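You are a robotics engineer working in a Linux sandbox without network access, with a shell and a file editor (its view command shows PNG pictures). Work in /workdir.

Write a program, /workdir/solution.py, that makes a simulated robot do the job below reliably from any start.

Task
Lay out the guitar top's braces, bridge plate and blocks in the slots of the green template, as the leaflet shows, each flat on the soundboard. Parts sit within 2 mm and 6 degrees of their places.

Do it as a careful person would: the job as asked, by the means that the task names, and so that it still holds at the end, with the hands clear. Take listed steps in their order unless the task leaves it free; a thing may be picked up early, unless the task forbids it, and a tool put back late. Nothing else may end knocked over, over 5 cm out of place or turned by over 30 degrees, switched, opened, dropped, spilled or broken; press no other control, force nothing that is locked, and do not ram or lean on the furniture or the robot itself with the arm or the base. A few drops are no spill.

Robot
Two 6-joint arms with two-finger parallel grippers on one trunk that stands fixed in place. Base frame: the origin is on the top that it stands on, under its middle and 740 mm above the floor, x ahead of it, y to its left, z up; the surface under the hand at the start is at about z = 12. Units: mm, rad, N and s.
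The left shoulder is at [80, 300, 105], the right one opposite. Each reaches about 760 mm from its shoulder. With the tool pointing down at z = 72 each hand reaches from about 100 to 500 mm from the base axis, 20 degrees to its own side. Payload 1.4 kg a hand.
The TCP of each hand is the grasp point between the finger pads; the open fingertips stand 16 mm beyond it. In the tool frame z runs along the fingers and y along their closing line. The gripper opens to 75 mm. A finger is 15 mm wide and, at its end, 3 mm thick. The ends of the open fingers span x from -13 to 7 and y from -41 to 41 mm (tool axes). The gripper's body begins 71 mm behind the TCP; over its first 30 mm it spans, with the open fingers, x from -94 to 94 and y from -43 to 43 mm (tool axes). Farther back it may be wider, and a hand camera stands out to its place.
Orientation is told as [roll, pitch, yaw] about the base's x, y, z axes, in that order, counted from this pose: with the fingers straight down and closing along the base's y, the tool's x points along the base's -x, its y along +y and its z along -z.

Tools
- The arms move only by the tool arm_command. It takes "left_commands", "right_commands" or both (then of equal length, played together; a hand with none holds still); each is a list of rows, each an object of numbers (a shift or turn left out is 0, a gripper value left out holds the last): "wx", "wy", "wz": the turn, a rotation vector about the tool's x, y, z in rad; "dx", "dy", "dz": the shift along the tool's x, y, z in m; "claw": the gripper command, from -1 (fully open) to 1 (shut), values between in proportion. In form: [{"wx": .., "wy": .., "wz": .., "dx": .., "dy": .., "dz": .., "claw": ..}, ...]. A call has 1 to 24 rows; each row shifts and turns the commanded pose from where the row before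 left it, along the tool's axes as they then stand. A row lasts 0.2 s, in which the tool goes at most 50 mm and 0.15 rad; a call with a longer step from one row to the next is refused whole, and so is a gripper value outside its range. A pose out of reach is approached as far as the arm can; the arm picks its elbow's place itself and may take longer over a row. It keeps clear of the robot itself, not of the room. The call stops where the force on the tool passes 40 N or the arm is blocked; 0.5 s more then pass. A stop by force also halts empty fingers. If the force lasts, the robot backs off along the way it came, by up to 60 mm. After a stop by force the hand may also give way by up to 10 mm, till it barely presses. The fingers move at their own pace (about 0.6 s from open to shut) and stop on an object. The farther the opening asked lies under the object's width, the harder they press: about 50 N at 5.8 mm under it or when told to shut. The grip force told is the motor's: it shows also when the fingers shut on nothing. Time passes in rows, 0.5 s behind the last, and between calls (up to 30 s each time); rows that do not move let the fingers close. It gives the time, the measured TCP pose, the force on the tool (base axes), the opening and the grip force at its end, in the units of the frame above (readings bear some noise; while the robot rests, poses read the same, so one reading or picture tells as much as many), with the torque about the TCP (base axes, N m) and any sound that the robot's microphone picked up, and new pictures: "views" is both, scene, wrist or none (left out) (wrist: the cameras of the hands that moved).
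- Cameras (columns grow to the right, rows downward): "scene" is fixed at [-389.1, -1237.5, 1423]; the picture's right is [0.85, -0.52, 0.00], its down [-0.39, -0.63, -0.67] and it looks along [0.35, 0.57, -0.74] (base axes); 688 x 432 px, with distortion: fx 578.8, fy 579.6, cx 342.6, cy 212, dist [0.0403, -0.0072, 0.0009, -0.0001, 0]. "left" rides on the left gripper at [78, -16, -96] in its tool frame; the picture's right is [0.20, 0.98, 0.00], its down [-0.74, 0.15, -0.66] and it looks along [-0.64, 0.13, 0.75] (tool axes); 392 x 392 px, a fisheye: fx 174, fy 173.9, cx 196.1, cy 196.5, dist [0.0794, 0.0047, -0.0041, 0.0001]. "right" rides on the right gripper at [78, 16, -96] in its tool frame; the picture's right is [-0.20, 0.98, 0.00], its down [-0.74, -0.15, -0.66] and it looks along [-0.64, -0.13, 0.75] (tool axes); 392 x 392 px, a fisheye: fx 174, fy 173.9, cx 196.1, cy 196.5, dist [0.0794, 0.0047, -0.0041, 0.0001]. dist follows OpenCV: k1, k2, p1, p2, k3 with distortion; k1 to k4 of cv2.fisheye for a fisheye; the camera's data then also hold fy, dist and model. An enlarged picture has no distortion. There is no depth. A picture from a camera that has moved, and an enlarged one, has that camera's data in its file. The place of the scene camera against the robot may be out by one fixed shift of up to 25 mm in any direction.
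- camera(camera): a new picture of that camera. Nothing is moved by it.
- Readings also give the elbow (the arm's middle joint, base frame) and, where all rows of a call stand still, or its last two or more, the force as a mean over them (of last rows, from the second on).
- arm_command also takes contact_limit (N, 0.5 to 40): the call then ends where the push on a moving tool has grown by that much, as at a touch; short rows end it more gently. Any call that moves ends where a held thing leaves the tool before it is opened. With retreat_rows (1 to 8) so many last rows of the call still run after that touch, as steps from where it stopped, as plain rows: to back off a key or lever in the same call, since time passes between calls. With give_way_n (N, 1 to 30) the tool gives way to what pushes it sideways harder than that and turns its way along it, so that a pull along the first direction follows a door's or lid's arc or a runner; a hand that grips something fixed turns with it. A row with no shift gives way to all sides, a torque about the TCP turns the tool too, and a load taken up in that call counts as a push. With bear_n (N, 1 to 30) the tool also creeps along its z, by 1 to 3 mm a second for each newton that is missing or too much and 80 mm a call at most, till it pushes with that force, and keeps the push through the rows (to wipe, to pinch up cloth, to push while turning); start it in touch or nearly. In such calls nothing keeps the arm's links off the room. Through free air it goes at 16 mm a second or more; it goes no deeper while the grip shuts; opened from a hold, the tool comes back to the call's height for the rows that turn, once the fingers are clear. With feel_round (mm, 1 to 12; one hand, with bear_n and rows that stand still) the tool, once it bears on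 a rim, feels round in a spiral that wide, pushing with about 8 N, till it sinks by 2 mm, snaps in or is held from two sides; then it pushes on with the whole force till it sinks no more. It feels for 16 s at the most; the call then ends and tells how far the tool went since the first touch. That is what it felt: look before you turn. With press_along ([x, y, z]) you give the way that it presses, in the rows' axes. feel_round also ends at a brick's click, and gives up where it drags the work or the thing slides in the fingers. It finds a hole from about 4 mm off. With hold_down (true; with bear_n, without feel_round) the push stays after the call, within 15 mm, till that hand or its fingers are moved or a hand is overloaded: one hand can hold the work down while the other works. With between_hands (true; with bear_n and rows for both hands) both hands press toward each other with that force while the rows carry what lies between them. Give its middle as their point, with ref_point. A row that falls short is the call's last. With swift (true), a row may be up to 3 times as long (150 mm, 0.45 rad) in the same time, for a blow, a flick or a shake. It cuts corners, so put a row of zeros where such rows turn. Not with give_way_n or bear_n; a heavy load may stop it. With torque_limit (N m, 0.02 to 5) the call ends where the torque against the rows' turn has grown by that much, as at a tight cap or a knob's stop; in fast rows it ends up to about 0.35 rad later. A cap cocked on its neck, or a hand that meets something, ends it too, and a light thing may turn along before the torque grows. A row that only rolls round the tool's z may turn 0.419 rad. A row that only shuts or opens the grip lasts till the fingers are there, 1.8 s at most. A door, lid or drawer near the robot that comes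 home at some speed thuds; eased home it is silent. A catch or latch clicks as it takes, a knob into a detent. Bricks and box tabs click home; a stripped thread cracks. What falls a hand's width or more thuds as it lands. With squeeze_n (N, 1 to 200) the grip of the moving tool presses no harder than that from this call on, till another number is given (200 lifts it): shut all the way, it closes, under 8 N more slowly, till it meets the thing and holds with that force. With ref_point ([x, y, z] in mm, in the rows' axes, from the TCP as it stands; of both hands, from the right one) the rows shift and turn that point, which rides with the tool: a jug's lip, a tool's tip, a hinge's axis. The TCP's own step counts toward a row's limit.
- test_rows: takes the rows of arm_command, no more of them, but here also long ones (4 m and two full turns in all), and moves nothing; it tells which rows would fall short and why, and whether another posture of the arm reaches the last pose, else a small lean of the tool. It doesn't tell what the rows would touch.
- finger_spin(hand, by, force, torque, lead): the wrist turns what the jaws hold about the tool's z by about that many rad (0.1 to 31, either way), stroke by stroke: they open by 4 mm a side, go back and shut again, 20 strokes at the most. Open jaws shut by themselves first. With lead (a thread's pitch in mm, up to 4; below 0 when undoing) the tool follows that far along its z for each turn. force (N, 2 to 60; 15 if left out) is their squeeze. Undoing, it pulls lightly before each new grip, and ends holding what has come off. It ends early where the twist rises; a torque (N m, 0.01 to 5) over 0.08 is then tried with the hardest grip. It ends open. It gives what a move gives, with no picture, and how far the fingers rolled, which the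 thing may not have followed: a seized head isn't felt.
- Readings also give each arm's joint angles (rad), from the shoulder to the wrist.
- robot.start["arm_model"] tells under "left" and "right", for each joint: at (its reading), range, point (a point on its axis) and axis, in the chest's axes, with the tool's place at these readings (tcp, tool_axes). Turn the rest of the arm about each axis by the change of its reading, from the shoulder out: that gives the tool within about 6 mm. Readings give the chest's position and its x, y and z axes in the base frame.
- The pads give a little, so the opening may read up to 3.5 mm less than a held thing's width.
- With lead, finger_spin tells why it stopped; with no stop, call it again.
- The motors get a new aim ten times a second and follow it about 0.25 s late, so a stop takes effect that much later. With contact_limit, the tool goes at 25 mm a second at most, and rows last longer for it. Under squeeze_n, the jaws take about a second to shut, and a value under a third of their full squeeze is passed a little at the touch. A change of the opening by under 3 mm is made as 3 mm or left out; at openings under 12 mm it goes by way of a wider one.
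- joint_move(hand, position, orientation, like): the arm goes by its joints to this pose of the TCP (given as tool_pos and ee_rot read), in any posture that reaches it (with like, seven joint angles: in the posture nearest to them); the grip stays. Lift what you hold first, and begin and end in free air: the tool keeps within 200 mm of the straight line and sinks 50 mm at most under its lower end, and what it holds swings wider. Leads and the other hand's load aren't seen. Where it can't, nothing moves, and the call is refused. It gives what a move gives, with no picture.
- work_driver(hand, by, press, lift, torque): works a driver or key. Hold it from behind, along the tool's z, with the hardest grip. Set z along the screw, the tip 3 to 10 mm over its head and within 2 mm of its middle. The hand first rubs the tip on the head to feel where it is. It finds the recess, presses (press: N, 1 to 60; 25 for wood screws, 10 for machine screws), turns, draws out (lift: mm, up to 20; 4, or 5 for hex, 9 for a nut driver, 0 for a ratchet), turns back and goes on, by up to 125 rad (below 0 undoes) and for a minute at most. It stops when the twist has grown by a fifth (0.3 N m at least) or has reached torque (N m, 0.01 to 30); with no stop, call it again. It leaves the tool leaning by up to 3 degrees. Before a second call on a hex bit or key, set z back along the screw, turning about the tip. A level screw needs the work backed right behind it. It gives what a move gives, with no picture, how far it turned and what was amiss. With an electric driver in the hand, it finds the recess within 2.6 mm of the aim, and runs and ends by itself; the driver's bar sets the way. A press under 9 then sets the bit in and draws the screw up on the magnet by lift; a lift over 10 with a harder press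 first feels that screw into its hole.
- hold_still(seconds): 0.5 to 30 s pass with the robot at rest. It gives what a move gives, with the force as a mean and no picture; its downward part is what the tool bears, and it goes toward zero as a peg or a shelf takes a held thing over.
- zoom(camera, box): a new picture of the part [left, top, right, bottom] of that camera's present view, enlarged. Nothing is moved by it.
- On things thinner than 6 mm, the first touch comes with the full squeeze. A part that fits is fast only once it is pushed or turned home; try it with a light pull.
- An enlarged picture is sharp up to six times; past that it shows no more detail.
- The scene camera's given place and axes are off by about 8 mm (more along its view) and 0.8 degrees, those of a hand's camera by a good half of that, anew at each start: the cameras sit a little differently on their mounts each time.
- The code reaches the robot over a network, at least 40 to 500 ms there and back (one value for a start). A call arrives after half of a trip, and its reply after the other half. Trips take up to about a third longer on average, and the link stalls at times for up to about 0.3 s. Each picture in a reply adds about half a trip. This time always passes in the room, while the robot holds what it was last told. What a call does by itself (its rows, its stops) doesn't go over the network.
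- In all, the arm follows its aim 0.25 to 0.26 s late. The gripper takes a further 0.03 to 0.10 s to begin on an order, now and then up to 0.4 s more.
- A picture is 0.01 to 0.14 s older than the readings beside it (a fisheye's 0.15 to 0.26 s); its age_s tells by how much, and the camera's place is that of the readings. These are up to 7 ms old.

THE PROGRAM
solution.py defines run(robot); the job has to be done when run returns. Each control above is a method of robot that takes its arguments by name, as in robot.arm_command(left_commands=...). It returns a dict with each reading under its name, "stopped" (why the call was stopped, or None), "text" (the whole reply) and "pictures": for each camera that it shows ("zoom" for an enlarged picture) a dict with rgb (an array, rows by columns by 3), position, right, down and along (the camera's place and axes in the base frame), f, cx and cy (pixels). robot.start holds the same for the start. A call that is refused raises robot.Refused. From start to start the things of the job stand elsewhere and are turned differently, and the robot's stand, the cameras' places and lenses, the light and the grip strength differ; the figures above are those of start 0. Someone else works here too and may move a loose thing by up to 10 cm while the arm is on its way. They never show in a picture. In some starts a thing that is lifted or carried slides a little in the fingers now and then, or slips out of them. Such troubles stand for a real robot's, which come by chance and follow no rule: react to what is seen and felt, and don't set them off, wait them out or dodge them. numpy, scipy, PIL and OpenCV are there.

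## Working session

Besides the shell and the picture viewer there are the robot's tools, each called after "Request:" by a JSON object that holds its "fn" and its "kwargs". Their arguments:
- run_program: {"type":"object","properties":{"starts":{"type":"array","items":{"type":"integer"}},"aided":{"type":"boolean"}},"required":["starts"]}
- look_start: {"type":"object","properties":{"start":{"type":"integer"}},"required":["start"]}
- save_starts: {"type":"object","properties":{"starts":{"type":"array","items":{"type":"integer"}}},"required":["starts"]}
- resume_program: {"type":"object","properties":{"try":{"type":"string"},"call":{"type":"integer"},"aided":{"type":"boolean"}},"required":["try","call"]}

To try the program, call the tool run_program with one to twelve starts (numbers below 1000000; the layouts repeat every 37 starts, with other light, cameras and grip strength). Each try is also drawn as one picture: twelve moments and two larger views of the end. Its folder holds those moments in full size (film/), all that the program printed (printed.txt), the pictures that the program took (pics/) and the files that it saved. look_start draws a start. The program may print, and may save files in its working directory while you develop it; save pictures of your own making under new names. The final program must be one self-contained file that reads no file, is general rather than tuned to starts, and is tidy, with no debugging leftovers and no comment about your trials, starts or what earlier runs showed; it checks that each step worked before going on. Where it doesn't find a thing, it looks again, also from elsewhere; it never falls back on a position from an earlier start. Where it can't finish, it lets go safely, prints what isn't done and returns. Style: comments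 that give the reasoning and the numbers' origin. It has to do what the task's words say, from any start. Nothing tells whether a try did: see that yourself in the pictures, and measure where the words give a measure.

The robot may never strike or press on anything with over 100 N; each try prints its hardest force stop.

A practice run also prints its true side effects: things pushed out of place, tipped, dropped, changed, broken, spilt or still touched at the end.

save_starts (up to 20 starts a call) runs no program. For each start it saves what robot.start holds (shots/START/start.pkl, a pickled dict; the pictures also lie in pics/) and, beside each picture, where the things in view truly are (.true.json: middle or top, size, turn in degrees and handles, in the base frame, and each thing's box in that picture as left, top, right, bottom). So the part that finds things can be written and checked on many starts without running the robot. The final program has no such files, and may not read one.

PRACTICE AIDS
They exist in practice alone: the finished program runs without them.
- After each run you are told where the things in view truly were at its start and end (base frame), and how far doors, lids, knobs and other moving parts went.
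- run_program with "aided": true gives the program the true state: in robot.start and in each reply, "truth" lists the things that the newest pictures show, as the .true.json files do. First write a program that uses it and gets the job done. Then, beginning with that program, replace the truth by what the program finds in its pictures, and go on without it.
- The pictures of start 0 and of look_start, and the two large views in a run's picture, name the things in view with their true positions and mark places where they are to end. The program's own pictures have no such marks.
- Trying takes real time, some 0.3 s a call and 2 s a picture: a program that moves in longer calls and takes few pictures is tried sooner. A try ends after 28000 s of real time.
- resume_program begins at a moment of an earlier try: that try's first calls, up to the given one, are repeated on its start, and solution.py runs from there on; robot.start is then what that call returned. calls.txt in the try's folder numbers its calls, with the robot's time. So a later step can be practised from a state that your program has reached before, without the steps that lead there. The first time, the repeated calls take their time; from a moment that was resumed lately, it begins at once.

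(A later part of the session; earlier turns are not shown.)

```bash
cd /workdir && ls src dev && wc -l src/* && cat src/00* src/10* src/20*
```

```text
dev:
006_start25.pkl
006_start3.pkl
__pycache__
an2.py
an3.py
an4.py
cal25.pkl
camx.py
devlog.py
e10.py
e5.py
e6.py
e7.py
e8.py
e9.py
ed.py
exp1.py
exp2.py
exp3.py
exp4.py
home.py
ins.sh
kin.py
layouts.py
lib.py
mont.py
plot.py
s.sh
sg.py
src_028
sum.sh
t1.py
t10.py
t11.py
t12.py
t13.py
t14.py
t15.py
t16.py
t17.py
t18.py
t19.py
t2.py
t20.py
t21.py
t22.py
t23.py
t24.py
t25.py
t26.py
t27.py
t3.py
t4.py
t5.py
t6.py
t7.py
t8.py
t9.py
templates.pkl
tfit0.py
tm.py
tr.py
trials.py
v1.py
w.sh

src:
10_geometry.py
20_kit.py
30_vision.py
35_parts.py
40_arm.py
50_space.py
55_grasps.py
60_survey.py
70_handling.py
80_job.py
   188 src/10_geometry.py
   150 src/20_kit.py
   351 src/30_vision.py
   164 src/35_parts.py
   239 src/40_arm.py
   176 src/50_space.py
    64 src/55_grasps.py
   256 src/60_survey.py
   230 src/70_handling.py
   199 src/80_job.py
  2017 total
import collections
import contextlib
import functools
import itertools

import cv2
import numpy as np
from scipy.linalg import block_diag
from scipy.ndimage import distance_transform_edt, gaussian_filter1d, map_coordinates
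from scipy.optimize import least_squares
from scipy.sparse.csgraph import dijkstra
from scipy.spatial import ConvexHull
from scipy.spatial.transform import Rotation

# ----------------------------------------------------------------------------------------------
# Geometry. Units are mm and rad; a pose is a 4 x 4 matrix.
# ----------------------------------------------------------------------------------------------

UP = np.array([0.0, 0.0, 1.0])
TOOL_DOWN = np.diag([-1.0, 1.0, -1.0, 1.0])  # the tool's axes at zero roll, pitch and yaw


def shift(x=0.0, y=0.0, z=0.0):
    """A translation; arrays give a stack of them."""
    pose = np.tile(np.eye(4), np.broadcast(x, y, z).shape + (1, 1))
    pose[..., 0, 3], pose[..., 1, 3], pose[..., 2, 3] = x, y, z
    return pose


def turn(axis, angle):
    """A rotation about x, y or z (axis 0, 1, 2); an array gives a stack of them."""
    i, j = (axis + 1) % 3, (axis + 2) % 3
    pose = np.tile(np.eye(4), np.shape(angle) + (1, 1))
    pose[..., i, i] = pose[..., j, j] = np.cos(angle)
    pose[..., j, i] = np.sin(angle)
    pose[..., i, j] = -pose[..., j, i]
    return pose


def flat_pose(x, y, z, yaw):
    return shift(x, y, z) @ turn(2, yaw)


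def frame(axes, origin):
    """The pose whose axes are nearest to the given columns."""
    u, _, v = np.linalg.svd(axes)
    pose = shift(*origin)
    pose[:3, :3] = u @ v
    return pose


def aligning(a, b):
    """The least rotation that takes one direction to another."""
    axis = np.cross(a, b)
    return from_twist(np.r_[0, 0, 0, unit(axis) * np.arctan2(norm(axis), np.dot(a, b))])


def inverse(pose):
    return np.linalg.inv(pose)


def place(pose, points):
    return np.asarray(points, float) @ pose[:3, :3].T + pose[:3, 3]


def place_each(poses, points):
    return points @ np.swapaxes(poses[..., :3, :3], -1, -2) + poses[..., None, :3, 3]


def from_twist(twist):
    """A pose from six numbers: a shift and a rotation vector."""
    pose = np.eye(4)
    pose[:3, 3] = twist[:3]
    pose[:3, :3] = cv2.Rodrigues(np.array(twist[3:6], float))[0]
    return pose


def to_twist(pose):
    return np.concatenate([pose[..., :3, 3], Rotation.from_matrix(pose[..., :3, :3]).as_rotvec()], -1)


def yaw_of(pose):
    return np.arctan2(pose[1, 0], pose[0, 0])


def norm(vectors):
    return np.linalg.norm(vectors, axis=-1)


def unit(vectors):
    return vectors / (norm(vectors)[..., None] + 1e-12)


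def dot(a, b):
    return (a * b).sum(-1)


def wrap(angle):
    return (angle + np.pi) % (2 * np.pi) - np.pi


def grown(points, margin):
    return (points[:, None] + margin * np.vstack([np.eye(3), -np.eye(3)])).reshape(-1, 3)


def segment_distance(points, a, b):
    along = np.clip(dot(points - a, b - a) / (dot(b - a, b - a) + 1e-9), 0, 1)
    return norm(points - a - along[..., None] * (b - a))


def box_distance(points, pose, low, high):
    """Distance from a box given in the axes of a pose; below zero inside it."""
    local = place(inverse(pose), points)
    beyond = np.maximum(low - local, local - high)
    return norm(np.maximum(beyond, 0)) + np.minimum(beyond.max(-1), 0)


class Linkage:
    """Closed-form kinematics of one arm, with its lengths and ranges from the robot's arm_model.

    The six angles are: azimuth, three bends in the arm's upright plane, the hand's sideways
    lean and its spin. The last two axes meet in one point, the wrist, which lies in that plane.
    """

    def __init__(self, model, chest):
        real = [i for i, (low, high) in enumerate(model["range"]) if high > low]
        points = place(chest, model["point"])[real]
        axes = np.array(model["axis"])[real] @ chest[:3, :3].T
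        tool = chest @ frame(np.transpose(model["tool_axes"]), model["tcp"])
        wrist = points[5] + axes[5] * dot(points[4] - points[5], axes[5])
        self.foot = np.array([*points[0, :2], 0.0])
        self.shoulder = shift(norm(points[1, :2] - points[0, :2]), 0, points[1, 2])
        self.lengths = norm(np.diff([*points[1:4], wrist], axis=0))
        self.wrist_in_tool = place(inverse(tool), wrist)
        angles = self.solve(tool)
        sense = np.sign(dot(self.jacobian(angles)[3:].T, axes))
        spans = np.array(model["range"])[real] - np.array(model["at"])[real, None]
        self.low, self.high = np.sort(angles[:, None] + sense[:, None] * spans).T
        self.low[2] = 0.3  # a nearly straight elbow steers badly

    def frames(self, q):
        """The frames at the foot, shoulder, elbow, forearm's end, wrist and TCP."""
        q = np.asarray(q, float)
        foot = shift(*self.foot) @ turn(2, q[..., 0])
        shoulder = foot @ self.shoulder @ turn(1, q[..., 1])
        elbow = shoulder @ shift(z=self.lengths[0]) @ turn(1, q[..., 2])
        forearm = elbow @ shift(z=self.lengths[1]) @ turn(1, q[..., 3] - np.pi)
        wrist = forearm @ shift(z=-self.lengths[2]) @ turn(0, q[..., 4])
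        tool = wrist @ turn(2, q[..., 5]) @ TOOL_DOWN @ shift(*-self.wrist_in_tool)
        return foot, shoulder, elbow, forearm, wrist, tool

    def tool(self, q):
        return self.frames(q)[-1]

    def jacobian(self, q):
        """Shift of the TCP and turn of the tool (base axes) for each joint's turn."""
        frames = self.frames(q)
        columns = []
        for link, axis in ((0, 2), (1, 1), (2, 1), (3, 1), (4, 0), (4, 2)):
            direction = frames[link][:3, axis]
            columns.append([*np.cross(direction, frames[-1][:3, 3] - frames[link][:3, 3]), *direction])
        return np.transpose(columns)

    def solve(self, tool):
        """Joint angles for tool poses; for those out of reach the elbow comes out straight."""
        wrist = tool[..., :3, 3] + tool[..., :3, :3] @ self.wrist_in_tool - self.foot
        azimuth = np.arctan2(wrist[..., 1], wrist[..., 0])
        hand = turn(2, -azimuth) @ tool @ TOOL_DOWN
        pitch = np.arctan2(hand[..., 0, 2], hand[..., 2, 2])
        lean = -np.arcsin(np.clip(hand[..., 1, 2], -1, 1))
        spin = np.arctan2(hand[..., 1, 0], hand[..., 1, 1])
        upper, fore, last = self.lengths
        out = norm(wrist[..., :2]) + last * np.sin(pitch) - self.shoulder[0, 3]
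        up = wrist[..., 2] + last * np.cos(pitch) - self.shoulder[2, 3]
        cosine = (out ** 2 + up ** 2 - upper ** 2 - fore ** 2) / (2 * upper * fore)
        elbow = np.arccos(np.clip(cosine, -1, 1))
        shoulder = np.arctan2(out, up) - np.arctan2(fore * np.sin(elbow), upper + fore * np.cos(elbow))
        return np.stack([azimuth, shoulder, elbow, np.pi + pitch - shoulder - elbow, lean, spin], -1)

    def sag(self, q):
        """How far the joints give, unread, under the hand's weight: in proportion to its lever."""
        upper, fore, last = np.moveaxis(np.sin(np.cumsum(q[..., 1:4], -1)) * (self.lengths + (0, 0, 56)), -1, 0)
        levers = [0 * last, upper + fore + last, fore + last, last, -56 * np.sin(q[..., 4]), 0 * last]
        return np.stack(levers, -1) * [0, 3e-5, 3e-5, 8e-5, 24e-5, 0]  # rad per mm, measured with the cameras

    def room(self, q):
        """The angle left to the nearest limit."""
        return np.minimum(q - self.low, self.high - q).min(-1)


# ----------------------------------------------------------------------------------------------
# The kit, measured in enlarged pictures of the parts and the template.
# A part's frame lies in the middle of its underside: x along it, y across it (the way it is
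# gripped), z up. The template's frame lies on its upper face where the two long slots cross,
# with x toward the end block.
# ----------------------------------------------------------------------------------------------

TEMPLATE_HEIGHT = 19.0  # upper face over the bench
SLOT_DEPTH = 4.0
BOARD_HEIGHT = 12.0  # of the work board under the soundboard
BOARD = (np.array([-190.0, -159.0, -TEMPLATE_HEIGHT]), np.array([230.0, 159.0, 0.0]))  # with all on it
SOUND_HOLE = (-64.0, 35.0)  # x of its middle, radius
HALF_OUTLINE = np.array([
    (-183.1, 0.0), (-182.5, 24.0), (-181.0, 43.0), (-178.7, 58.5), (-176.1, 69.8), (-171.6, 80.4),
    (-164.6, 90.8), (-155.6, 99.9), (-145.4, 107.4), (-135.2, 112.4), (-123.1, 115.6), (-110.5, 116.1),
    (-98.0, 114.4), (-86.6, 112.0), (-75.5, 108.8), (-65.8, 105.1), (-56.2, 100.5), (-47.0, 97.9),
    (-37.5, 97.1), (-29.5, 98.2), (-20.5, 101.3), (-12.2, 104.9), (-3.4, 109.3), (5.5, 114.4),
    (14.0, 119.9), (23.6, 125.4), (35.4, 131.4), (45.4, 136.0), (57.3, 140.8), (68.5, 144.4),
    (81.1, 147.5), (93.0, 149.6), (105.7, 150.9), (119.4, 150.9), (131.4, 149.7), (143.3, 147.3),
    (156.3, 143.4), (167.8, 137.8), (178.5, 130.0), (188.2, 120.4), (197.0, 108.8), (203.9, 97.4),
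    (210.0, 84.4), (214.8, 70.5), (218.2, 55.6), (220.5, 41.0), (222.1, 25.2), (222.9, 10.0), (223.0, 0.0)])
OUTLINE = np.vstack([HALF_OUTLINE, HALF_OUTLINE[-2:0:-1] * [1, -1]])
NOTCH_X = -40.0  # both cross braces are notched 100 mm from their end at the sound hole
STAND_HEIGHT = 8.0  # of the stands on which the thin parts are served
LOW_THINGS = 32.0  # the height of everything on the bench but the blocks and the leaflets
TOE_HEIGHT = 5.4  # of a tapered part at its ends
EDGE_ROUNDING = 0.7


class Stance:
    """A way for a part to lie on a level floor, and the side across which it is then gripped.

    Its frame lies on the floor under the part's middle, with y along the closing line.
    """

    def __init__(self, shape, rotation):
        self.shape = shape
        self.length, self.width, self.height = (abs(rotation[:3, :3]) @ shape.size).round(3)
        self.pose = shift(z=self.height / 2) @ rotation @ shift(*-shape.middle)  # of the part
        self.across, self.up = rotation[1:3, :3].round()  # in the part's axes
        self.upright = self.up[2] == 1

    def spread(self, *values):
        """Shifts along and turns about this frame's axes, told in those of the part."""
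        return (np.reshape(values, (2, 3)) @ abs(self.pose[:3, :3])).ravel()


class Shape:
    """A wooden part, taken as convex. A tapered one's top slopes down toward both ends."""

    def __init__(self, name, size, wood, tapered=False, notch=None, footprint=None, play=(0.6, 0.4)):
        self.name, self.wood, self.notch = name, wood, notch
        self.size = np.array(size, float)
        self.length, self.width, self.height = self.size
        self.taper = min(0.3 * self.length, 55.0) if tapered else 0.0  # the length of a slope
        self.play = np.array(play)  # room in its slot at each end and each side
        self.thin = self.height < 8  # little of it stands out of the slot
        self.reversible = notch is None and footprint is None
        if footprint is None:
            footprint = np.array([(1, 1), (-1, 1), (-1, -1), (1, -1)]) * self.size[:2] / 2
        self.footprint = np.array(footprint, float)
        levels = [(0, 0), (0, TOE_HEIGHT), (self.taper, self.height)] if tapered else [(0, 0), (0, self.height)]
        self.corners = np.array([(x - np.sign(x) * inset, y, z) for inset, z in levels for x, y in self.footprint])
        self.middle = np.array([0, 0, self.height / 2])
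        spine = np.linspace(-self.length / 2, self.length / 2, int(self.length / 20) + 2)[1:-1]
        self.outline = np.vstack([self.corners, np.outer(spine, (1, 0, 0))])  # for clearance checks
        faces = [*turn(0, np.radians([0, 90, 180, 270])), *turn(1, np.radians([90, 270]))]
        stances = (Stance(self, turn(2, yaw) @ face) for face in faces for yaw in (0, np.pi / 2))
        self.stances = [stance for stance in stances if max(stance.width, stance.height) < 68]  # the gripper opens to 75
        hull = ConvexHull(self.corners)
        self.planes = np.unique(hull.equations.round(6), axis=0)
        # Points along all edges, each with the edge's direction and the normals of its two faces.
        on_plane = np.abs(self.corners @ self.planes[:, :3].T + self.planes[:, 3]) < 1e-2
        samples = []
        for i, j in itertools.combinations(range(len(self.corners)), 2):
            faces = self.planes[on_plane[i] & on_plane[j], :3]
            if len(faces) == 2:
                span = self.corners[j] - self.corners[i]
                count = int(np.clip(np.sqrt(4 * norm(span)), 2, norm(span) / 1.2))
                for along in np.linspace(1.2, norm(span) - 1.2, count):
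                    samples.append([self.corners[i] + unit(span) * along, unit(span), *faces])
        self.edge_points, self.edge_ways, self.faces_a, self.faces_b = np.transpose(samples, (1, 0, 2))

    def stances_at(self, pose):
        """The stances on the face that is most nearly down in a pose."""
        nearest = max(self.stances, key=lambda stance: stance.up @ pose[2, :3])
        return [stance for stance in self.stances if stance.up @ nearest.up == 1]

    def right_way_up(self, pose):
        """Parts without a taper are the same upside down."""
        return pose @ shift(z=self.height) @ turn(1, np.pi) if pose[2, 2] < 0 and not self.taper else pose

    def rim(self, eyes):
        """For eyes in the part's frame: which edge points are on its outline, and the way out of that."""
        sight = eyes[..., None, :] - self.edge_points
        outward = unit(np.cross(self.edge_ways, sight))
        outward *= np.sign(dot(outward, self.faces_a + self.faces_b))[..., None]
        return dot(sight, self.faces_a) * dot(sight, self.faces_b) < 0, outward

    def contour(self, eye):
        """Points of its outline as an eye sees it, each with the way along and the way out."""
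        use, outward = self.rim(eye)
        # The outline runs along the rounding of an edge, a little inside the sharp corner.
        axis = (self.faces_a + self.faces_b) / (1 + dot(self.faces_a, self.faces_b))[:, None]
        return (self.edge_points + EDGE_ROUNDING * (outward - axis))[use], self.edge_ways[use], outward[use]

    def distance(self, points):
        """About how far points (in the part's frame) lie outside it; never too much."""
        return (points @ self.planes[:, :3].T + self.planes[:, 3]).max(-1)


FLAT_BRACE = Shape("flat brace", (140, 15, 6.5), "pale")
BRIDGE_PLATE = Shape("bridge plate", (112, 34, 4), "red", play=(0.5, 0.5),
                     footprint=[(56, -17), (56, -11), (28, 17), (-28, 17), (-56, -11), (-56, -17)])
LOWER_CROSS = Shape("lower cross brace", (280, 8, 16), "pale", tapered=True, notch="up")
UPPER_CROSS = Shape("upper cross brace", (280, 8, 16), "pale", tapered=True, notch="down")
LONG_FINGER = Shape("long finger brace", (58, 7, 12), "pale", tapered=True)
SHORT_FINGER = Shape("short finger brace", (40, 7, 12), "pale", tapered=True)
LONG_TONE = Shape("long tone bar", (170, 7, 14), "pale", tapered=True)
SHORT_TONE = Shape("short tone bar", (130, 7, 14), "pale", tapered=True)
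TRANSVERSE = Shape("transverse bar", (190, 12, 16), "pale", tapered=True)
NECK_BLOCK = Shape("neck block", (56, 26, 58), "red", play=(0.4, 0.6))
END_BLOCK = Shape("end block", (56, 15, 66), "red", play=(0.4, 0.6))
SPACER = Shape("maple spacer", (60, 5, 9), "pale")  # of another kit, but easily taken for a finger brace


class Slot:
    def __init__(self, shape, turned, x, y, yaw):
        """A slot at (x, y, yaw in degrees) in the template's axes turned by so many degrees."""
        self.shape = shape
        self.seat = turn(2, np.radians(turned)) @ flat_pose(x, y, -SLOT_DEPTH, np.radians(yaw))
        self.seats = [self.seat, self.seat @ turn(2, np.pi)] if shape.reversible else [self.seat]
        rim = shape.footprint * (1 + 2 * shape.play / shape.size[:2])
        self.rim = place(self.seat, np.c_[rim, np.zeros(len(rim))])[:, :2]


# In the order of the leaflet's steps 2 to 8.
SLOTS = [
    Slot(FLAT_BRACE, 0, -137, 0, 90), Slot(BRIDGE_PLATE, 0, 59, 0, 90),
    Slot(LOWER_CROSS, 45, 40, 0, 0),
    Slot(UPPER_CROSS, -45, 40, 0, 0),
    Slot(LONG_FINGER, 45, 84, 38, 90), Slot(SHORT_FINGER, 45, 130, 29, 90),
    Slot(LONG_FINGER, -45, 84, -38, 90), Slot(SHORT_FINGER, -45, 130, -29, 90),
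    Slot(LONG_TONE, 0, 125, -12, -70), Slot(SHORT_TONE, 0, 152, 30, -70),
    Slot(TRANSVERSE, 0, -114, 0, 90),
    Slot(NECK_BLOCK, 0, -163, 0, 90), Slot(END_BLOCK, 0, 208, 0, 90),
]
SHAPES = list(dict.fromkeys(slot.shape for slot in SLOTS))cat: 'src/00*': No such file or directory
```

```bash
cd /workdir && cat src/30*
```

```text
# ----------------------------------------------------------------------------------------------
# Pictures, and fitting a model's edges to them
# ----------------------------------------------------------------------------------------------

FINGERTIP_Z = 16.0  # the fingertips' place along the tool's z
FINGERTIP_X = (-5.0, 7.0)  # the span of their flat end
# A finger's cross-sections, from pictures of it: tool z, tool x of its back edge, its thickness.
FINGER_SECTIONS = np.array([(FINGERTIP_Z, FINGERTIP_X[0], 3), (-14, -37, 8), (-40, -85, 20), (-56, -94, 26)])


def hull_planes(points):
    return np.unique(ConvexHull(points).equations.round(6), axis=0)


def moved_planes(planes, pose):
    return planes @ inverse(pose)


FINGER_PIECES = [hull_planes([(x, y, z) for z, back, thick in pair for x in (back, FINGERTIP_X[1]) for y in (0, thick)])
                 for pair in zip(FINGER_SECTIONS, FINGER_SECTIONS[1:])]
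GRIPPER_BODY = hull_planes(list(itertools.product((-94, 7), (-50, 50), (-56, -260))))


def gripper_solids(tool, opening):
    """The gripper as convex pieces, each given by its planes in the base frame."""
    solids = [moved_planes(GRIPPER_BODY, tool)]
    for side in (-1, 1):
        finger = tool @ np.diag([1, side, 1, 1]) @ shift(y=opening / 2)
        solids += [moved_planes(piece, finger) for piece in FINGER_PIECES]
    return solids


def hidden(eye, points, solids, margin):
    """Which points lie behind or in one of the convex solids, these being grown by the margin."""
    result = np.zeros(points.shape[:-1], bool)
    for planes in solids:
        at_eye = planes[:, :3] @ eye + planes[:, 3] - margin
        fall = at_eye - (points @ planes[:, :3].T + planes[:, 3] - margin)
        crossing = at_eye / np.where(fall == 0, 1e-9, fall)
        result |= np.where(fall >= 0, crossing, 0).max(-1) < np.minimum(np.where(fall < 0, crossing, 1).min(-1), 1)
    return result


def sample(image, pixels, outside=0.0):
    flat = np.ascontiguousarray(pixels.reshape(len(pixels), -1, 2), np.float32)
    values = cv2.remap(image, flat, None, cv2.INTER_LINEAR, borderValue=(outside,) * 4)
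    return values.reshape(pixels.shape[:-1] + image.shape[2:])


def greenness(rgb):
    """About 0.2 on the template, 0 on grey and pale things, -0.1 on the bench."""
    return (rgb[..., 1] - rgb[..., 0]) / (rgb[..., 1] + rgb[..., 0] + 20)


class View:
    """A picture with its lens, and with the state of the arm if a hand's camera took it."""

    def __init__(self, picture, arm=None):
        self.rgb = picture["rgb"].astype(np.float32)
        self.size = np.array(self.rgb.shape[1::-1])
        self.focal = np.array([picture["f"], picture.get("fy", picture["f"])])
        self.centre = np.array([picture["cx"], picture["cy"]])
        self.lens, self.dist = picture.get("model"), picture.get("dist")
        self.pose = frame(np.transpose([picture[axis] for axis in ("right", "down", "along")]), picture["position"])
        self.gripper = []
        self.correction = None  # the motion that has put the template in its known place, if one has
        self.number = picture.get("number")  #DEV
        if arm is not None:
            self.side, self.q, self.opening = arm.side, arm.q, arm.opening
            self.anchor(arm)

    def anchor(self, arm):
        """Set the camera's pose by the arm's present calibration."""
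        self.tool = arm.frames(self.q)[-1]
        self.pose = self.tool @ arm.mount
        self.gripper = gripper_solids(self.tool, self.opening)

    def correct(self, motion):
        if motion is not None:
            self.pose, self.gripper = motion @ self.pose, [moved_planes(solid, motion) for solid in self.gripper]
            self.correction = motion

    @property
    def eye(self):
        return self.pose[:3, 3]

    def project(self, points):
        local = (points - self.eye) @ self.pose[:3, :3]
        if self.lens == "fisheye":
            radius = norm(local[..., :2]) + 1e-9
            angle = np.arctan2(radius, local[..., 2])
            bent = angle * np.polyval([*self.dist[::-1], 1], np.minimum(angle ** 2, 2))
            plane = local[..., :2] * (bent / radius)[..., None]
        else:
            plane = local[..., :2] / np.maximum(local[..., 2:], 1e-3)
            if self.lens is not None:  # the tangential terms come to under half a pixel
                square = np.minimum(dot(plane, plane), 2)[..., None]
                plane = plane * (1 + square * (self.dist[0] + square * self.dist[1]))
        return plane * self.focal + self.centre

    def rays(self, pixels):
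        plane = (pixels - self.centre) / self.focal
        radius = norm(plane)[..., None] + 1e-9
        angles = np.linspace(0, 1.35, 400)
        probes = place(self.pose, np.c_[np.sin(angles), 0 * angles, np.cos(angles)])
        angle = np.interp(radius, (self.project(probes)[:, 0] - self.centre[0]) / self.focal[0], angles)
        return np.concatenate([plane / radius * np.sin(angle), np.cos(angle)], -1) @ self.pose[:3, :3].T

    def on_level(self, pixels, z):
        """Where the pixels' rays meet a level plane."""
        rays = self.rays(pixels)
        return self.eye + rays * ((z - self.eye[2]) / np.minimum(rays[..., 2:], -0.02))

    def framed(self, pixels, border=3):
        inside = ((pixels > border) & (pixels < self.size - 1 - border)).all(-1)
        if self.lens == "fisheye":  # its image circle is 1.2 focal lengths in radius
            inside &= norm(pixels - self.centre) < 1.2 * self.focal[0] - border
        return inside

    def shows(self, points, solids=(), margin=1.5):
        return self.framed(self.project(points)) & ~hidden(self.eye, points, [*self.gripper, *solids], margin)

    def clear_pixels(self, margin):
        """A mask of the pixels that show neither the gripper nor the rim of the lens."""
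        coarse = np.stack(np.meshgrid(*(np.arange(1.5, n, 4) for n in self.size)), -1)
        clear = self.framed(coarse, 0) & ~hidden(self.eye, self.eye + 400 * self.rays(coarse), self.gripper, margin)
        return cv2.resize(clear.astype(np.float32), self.size) > 0.8


class Fit:
    """A fitted pose with its information and mean error, the visible edge points and which of them agree."""

    def __init__(self, pose, points=np.zeros((0, 3)), agree=np.zeros(0, bool), information=None, error=np.inf):
        self.pose, self.points, self.agree, self.information, self.error = pose, points, agree, information, error
        self.count = agree.sum()
        self.share = self.count / max(len(agree), 1)


def slope_of(profiles):
    return gaussian_filter1d(profiles, 1.6, axis=1, order=1, mode="nearest")


def find_edges(target, view, pose, reach):
    """Search across each of the target's visible edge points, up to `reach` mm, for its edge.

    Gives the points, the edges' normals and places in the picture (nan if not found), and the
    pixels per mm.
    """
    points, ways, outward = target.edges(view, pose)
    there = place(pose, points)
    pixels = view.project(there)
    normals = unit((view.project(place(pose, points + 0.3 * ways)) - pixels)[:, ::-1] * [1, -1])
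    normals *= np.sign(dot(view.project(place(pose, points + 0.3 * outward)) - pixels, normals))[:, None]
    scale = norm(edge_gradient(view, pose, points, normals))
    if len(points) == 0:
        return points, normals, pixels, scale
    limit = np.clip(reach * scale, 1.5, 40)[:, None]
    steps = np.arange(-np.ceil(limit.max()) - 3, np.ceil(limit.max()) + 3.1, 0.5)
    lines = pixels[:, None] + normals[:, None] * steps[:, None]
    profiles = np.mean([sample(view.rgb, lines + normals[:, None, ::-1] * [aside, -aside]) for aside in (-1.3, 0, 1.3)], 0)
    smooth = gaussian_filter1d(profiles, 1.2, axis=1, mode="nearest")
    slope, plausible = target.judge(profiles, np.roll(smooth, 4, 1), np.roll(smooth, -4, 1))
    peaks = (slope >= np.roll(slope, 1, 1)) & (slope > np.roll(slope, -1, 1)) & (abs(steps) <= limit)
    merit = peaks * plausible * np.sqrt(abs(slope)) / (1 + 2 * (steps / limit) ** 2)
    best, rows = np.clip(merit.argmax(1), 1, len(steps) - 2), np.arange(len(points))
    before, at, after = slope[rows, best - 1], slope[rows, best], slope[rows, best + 1]
    offset = steps[best] + 0.25 * (before - after) / np.minimum(before - 2 * at + after, -1e-6)
    offset[merit.max(1) == 0] = np.nan
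    return points, normals, pixels + normals * offset[:, None], scale


def edge_gradient(view, pose, points, normals):
    """Pixels along the normals for each mm that the points move along their own frame's axes."""
    pixels = view.project(place(pose, points + 0.05 * np.vstack([np.zeros(3), np.eye(3)])[:, None]))
    return dot(pixels[1:] - pixels[0], normals).T / 0.05


def fit_edges(target, views, pose, reaches, spread, expected=None):
    """Move a pose till the target's edges lie on those in the views.

    `reaches` are the search widths of the rounds; `spread` is how far (mm and rad, in its own
    axes) the pose may well lie from the expected one, or the covariance of that. Blur makes bright
    things look larger, so each view has a common offset of its edges as a further unknown.
    """
    expected = pose if expected is None else expected
    covariance = spread if np.ndim(spread) == 2 else np.diag(np.square(spread))
    stiffness = block_diag(inverse(covariance), np.eye(len(views)) / 0.3 ** 2)
    swell = np.zeros(len(views))
    for reach in reaches:
        found = [find_edges(target, view, pose, reach) for view in views]
        scale = np.concatenate([entry[3] for entry in found])
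        if len(scale) < 8:
            return Fit(pose)
        # An edge is good to 0.15 px and 0.1 mm. Neighbouring points err alike, so ten count as one.
        noise = np.hypot(0.15, 0.1 * scale)
        tolerance = np.maximum(3 * noise, reach * scale / 3)
        for _ in range(3):
            rows, errors = [], []
            for k, (view, (points, normals, pixels, _)) in enumerate(zip(views, found)):
                gradient = edge_gradient(view, pose, points, normals)
                rows.append(np.c_[gradient, np.cross(points, gradient), np.eye(len(views))[[k] * len(points)]])
                errors.append(dot(view.project(place(pose, points)) - pixels, normals) + swell[k])
            rows, errors = np.vstack(rows), np.nan_to_num(np.concatenate(errors), nan=1e4)
            weights = 1 / (1 + (errors / tolerance) ** 2) ** 2 / (10 * noise ** 2)
            normal = rows.T @ (rows * weights[:, None]) + stiffness
            strain = np.r_[to_twist(inverse(expected) @ pose), swell]
            step = -np.linalg.solve(normal, rows.T @ (weights * errors) + stiffness @ strain)
            pose, swell = pose @ from_twist(step), swell + step[6:]
    return Fit(pose, np.vstack([entry[0] for entry in found]), abs(errors) < 3.5 * noise,
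               inverse(inverse(normal)[:6, :6]), np.minimum(abs(errors) / noise, 5).mean())


class Fingers:
    """The outline of both fingers as their own hand's camera sees it, in the tool's frame."""

    OUTER = [(7, 3.05, 13.5), (7, 8.1, -14), (7, 16.75, -34)]
    END = [(6.5, 0.6, 16), (6.5, 2.4, 16)]
    PAD_BEHIND = [(4, 0, 16), (-5, 0, 16), (-15, 0.2, 6)]  # the outline where the pad faces the camera
    PAD_FRONT = [(7, -0.1, 14), (7, -0.1, 0)]

    def edges(self, view, pose):
        eye = place(inverse(pose), view.eye)
        samples = []
        for side in (-1, 1):
            pad = self.PAD_BEHIND if side * eye[1] < view.opening / 2 else self.PAD_FRONT
            for line, outward in ((self.OUTER, (0, 1, 0)), (self.END, (0.7, 0, 0.7)), (pad, (0, -1, 0))):
                line = np.array(line, float) + [0, view.opening / 2, 0]
                for a, b in zip(line, line[1:]):
                    for along in np.linspace(0.1, 0.9, 12):
                        samples.append(np.array([a + (b - a) * along, unit(b - a), outward]) * [1, side, 1])
        samples = np.array(samples)
        samples = samples[view.framed(view.project(place(pose, samples[:, 0])))]
        return samples[:, 0], samples[:, 1], samples[:, 2]

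    def judge(self, profiles, inner, outer):
        slope = norm(slope_of(profiles))
        grey = np.ptp(inner, axis=-1) < 0.25 * inner.max(-1) + 6
        return slope, grey & (inner.max(-1) < 130) & (outer.max(-1) > inner.max(-1) - 5) & (slope > 1.2)

    def fit(self, views):
        """The tool's pose in views taken from one place at different openings."""
        # The camera sits up to some 12 mm off its told place: try all shifts that show in a picture.
        tool = views[0].tool
        tip = np.array(self.END[0])
        sight = unit(tip - place(inverse(tool), views[0].eye))
        axes = np.array([sight, (0, 1, 0), unit(np.cross(sight, (0, 1, 0)))])
        span = np.arange(-13, 13.1, 0.8125)
        shifts = np.array(list(itertools.product(span[::2], span, span))) @ axes
        merit = 0
        for view in views:
            points, _, outward = self.edges(view, tool)
            shade = np.log(cv2.GaussianBlur(view.rgb, (0, 0), 1.2) + 10)
            inner, outer = (sample(shade, view.project(place(tool, (points + sign * outward)[1::4, None] + shifts)), np.nan)
                            for sign in (-0.9, 0.9))
            brighter = outer.max(-1) > inner.max(-1)
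            merit += np.nan_to_num(brighter * np.tanh(3 * norm(outer - inner)) * (np.ptp(inner, axis=-1) < 0.3)).sum(0)
        start = tool @ shift(*shifts[merit.argmax()])
        return fit_edges(self, views, start, (2, 1.5, 1, 0.7, 0.5), (8, 8, 8, 0.01, 0.01, 0.01), tool)


class Template:
    """The borders of the template's green: its outline, the sound hole, the empty slots and the seated parts."""

    PLAN_CORNER = np.array([-250, -250])  # of the plans below, which have a cell for each mm

    def __init__(self):
        angles = np.radians(np.arange(0, 360, 15))
        hole = np.c_[SOUND_HOLE[0] + SOUND_HOLE[1] * np.cos(angles), SOUND_HOLE[1] * np.sin(angles)]
        self.rims = [slot.rim for slot in SLOTS] + [hole, OUTLINE]  # green lies to the right of each
        samples = []
        for number, rim in enumerate(self.rims):
            for a, b in zip(rim, np.roll(rim, -1, 0)):
                way, length = unit(b - a), norm(b - a)
                for along in np.linspace(2.2, length - 2.2, max(2, int(length / 4))):
                    samples.append([*(a + way * along), 0, *way, 0, -way[1], way[0], 0, number])
        samples = np.array(samples)
        samples = samples[abs(samples[:, :2]).sum(1) > 9]  # there is no edge where the slots cross
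        self.points, self.ways, self.outward = samples[:, :3], samples[:, 3:6], samples[:, 6:9]
        self.rim_numbers = samples[:, 9].astype(int)
        self.solids = []  # what lies or is held over it
        self.seated = []  # parts
        plan = cv2.fillPoly(np.zeros((500, 500), np.uint8), [(OUTLINE - self.PLAN_CORNER).round().astype(np.int32)], 1)
        self.beyond_outline = distance_transform_edt(1 - plan).astype(np.float32)
        for rim in self.rims[:-1]:
            cv2.fillPoly(plan, [(rim - self.PLAN_CORNER).round().astype(np.int32)], 0)
        self.within_green = distance_transform_edt(plan).astype(np.float32)

    def look_up(self, plan, points, outside=0.0):
        return sample(plan, points[..., :2] - self.PLAN_CORNER, outside)

    def edges(self, view, pose):
        return [np.vstack(entries) for entries in zip(self.cut_edges(view, pose), *self.part_edges(view, pose))]

    def part_edges(self, view, pose):
        """The outlines of the seated parts, where green shows behind them."""
        eye = place(inverse(pose), view.eye)
        for part in self.seated:
            points, ways, outward = part.shape.contour(place(inverse(part.seat), eye))
            points, ways, outward = place(part.seat, points), ways @ part.seat[:3, :3].T, outward @ part.seat[:3, :3].T
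            sight = points + 2.5 * outward - eye
            behind = eye - sight * eye[2] / np.minimum(sight[:, 2:], -1)
            use = (points[:, 2] > 0.5) & (self.look_up(self.within_green, behind) > 1.5)
            use[use] = view.shows(place(pose, behind[use]), self.solids, 1.0)
            yield points[use], ways[use], -outward[use]

    def cut_edges(self, view, pose):
        sight = place(inverse(pose), view.eye) - self.points
        facing = dot(sight, self.outward)
        # Where the green wall of a cut shows, the green ends at that wall's foot.
        points = self.points - np.outer(facing > 0, SLOT_DEPTH * UP)
        # Leave out slots of which too narrow a strip of floor shows to find its two edges apart.
        floor = np.where(self.rim_numbers < len(SLOTS), 7.8, 20) - SLOT_DEPTH * abs(facing) / sight[:, 2]
        strip = norm(view.project(place(pose, points + self.outward)) - view.project(place(pose, points))) * floor
        use = np.flatnonzero(strip > 3)
        use = use[view.shows(place(pose, points[use]), self.solids, 2.0)]
        return points[use], self.ways[use], self.outward[use]

    def judge(self, profiles, inner, outer):
        slope = slope_of(profiles[..., 0])
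        return slope, (greenness(inner) > 0.06) & (greenness(outer) < greenness(inner) - 0.05) & (slope > 1.5)

    def search(self, view, middle, span, yaws):
        """Slide the template over the view as seen from above; gives the best pose for each yaw, best first."""
        cell = 3.0
        steps = np.arange(-span - 300, span + 300.1, cell)
        ground = np.stack([*np.meshgrid(middle[0] + steps, middle[1] + steps), np.full((len(steps),) * 2, TEMPLATE_HEIGHT)], -1)
        blue = np.maximum(view.rgb[..., 2] - view.rgb[..., 1], 0) / (view.rgb[..., 1] + 10)
        green = np.clip(10 * (greenness(view.rgb) - blue / 2) - 0.3, -1, 1) * view.clear_pixels(10)
        plan = sample(green, view.project(ground))
        found = []
        for yaw in yaws:
            stamp = np.zeros((201, 201), np.float32)
            board = [(BOARD[i][0], BOARD[j][1]) for i, j in ((0, 0), (0, 1), (1, 1), (1, 0))]
            for rim, value in [(np.array(board) * 1.12, -1), (OUTLINE, 1)] + [(rim, -1) for rim in self.rims[:-1]]:
                corners = rim @ turn(2, yaw)[:2, :2].T / cell + 100
                cv2.fillPoly(stamp, [corners.round().astype(np.int32)], value)
            _, merit, _, (column, row) = cv2.minMaxLoc(cv2.matchTemplate(plan, stamp, cv2.TM_CCORR))
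            found.append((merit, flat_pose(*ground[row + 100, column + 100], yaw)))
        return [pose for _, pose in sorted(found, key=lambda entry: -entry[0])]

    def find(self, views, guess, doubt):
        """Fit the template to views from one place, when it may well lie `doubt` mm off the guess."""
        spread = np.repeat([doubt, doubt / 200], 3)  # the camera's turn, which does it, has a lever of some 200 mm
        fit = fit_edges(self, views, guess, (5, 3, 1.5, 1), spread)
        if fit.share < 0.7:
            yaws = yaw_of(guess) + np.radians(np.arange(-8, 8.1, 2))
            for start in self.search(views[0], guess[:2, 3], 3 * doubt + 15, yaws)[:3]:
                fit = max(fit, fit_edges(self, views, start, (12, 8, 5, 3, 1.5, 1), spread, guess), key=lambda f: f.share)
        return fit
```

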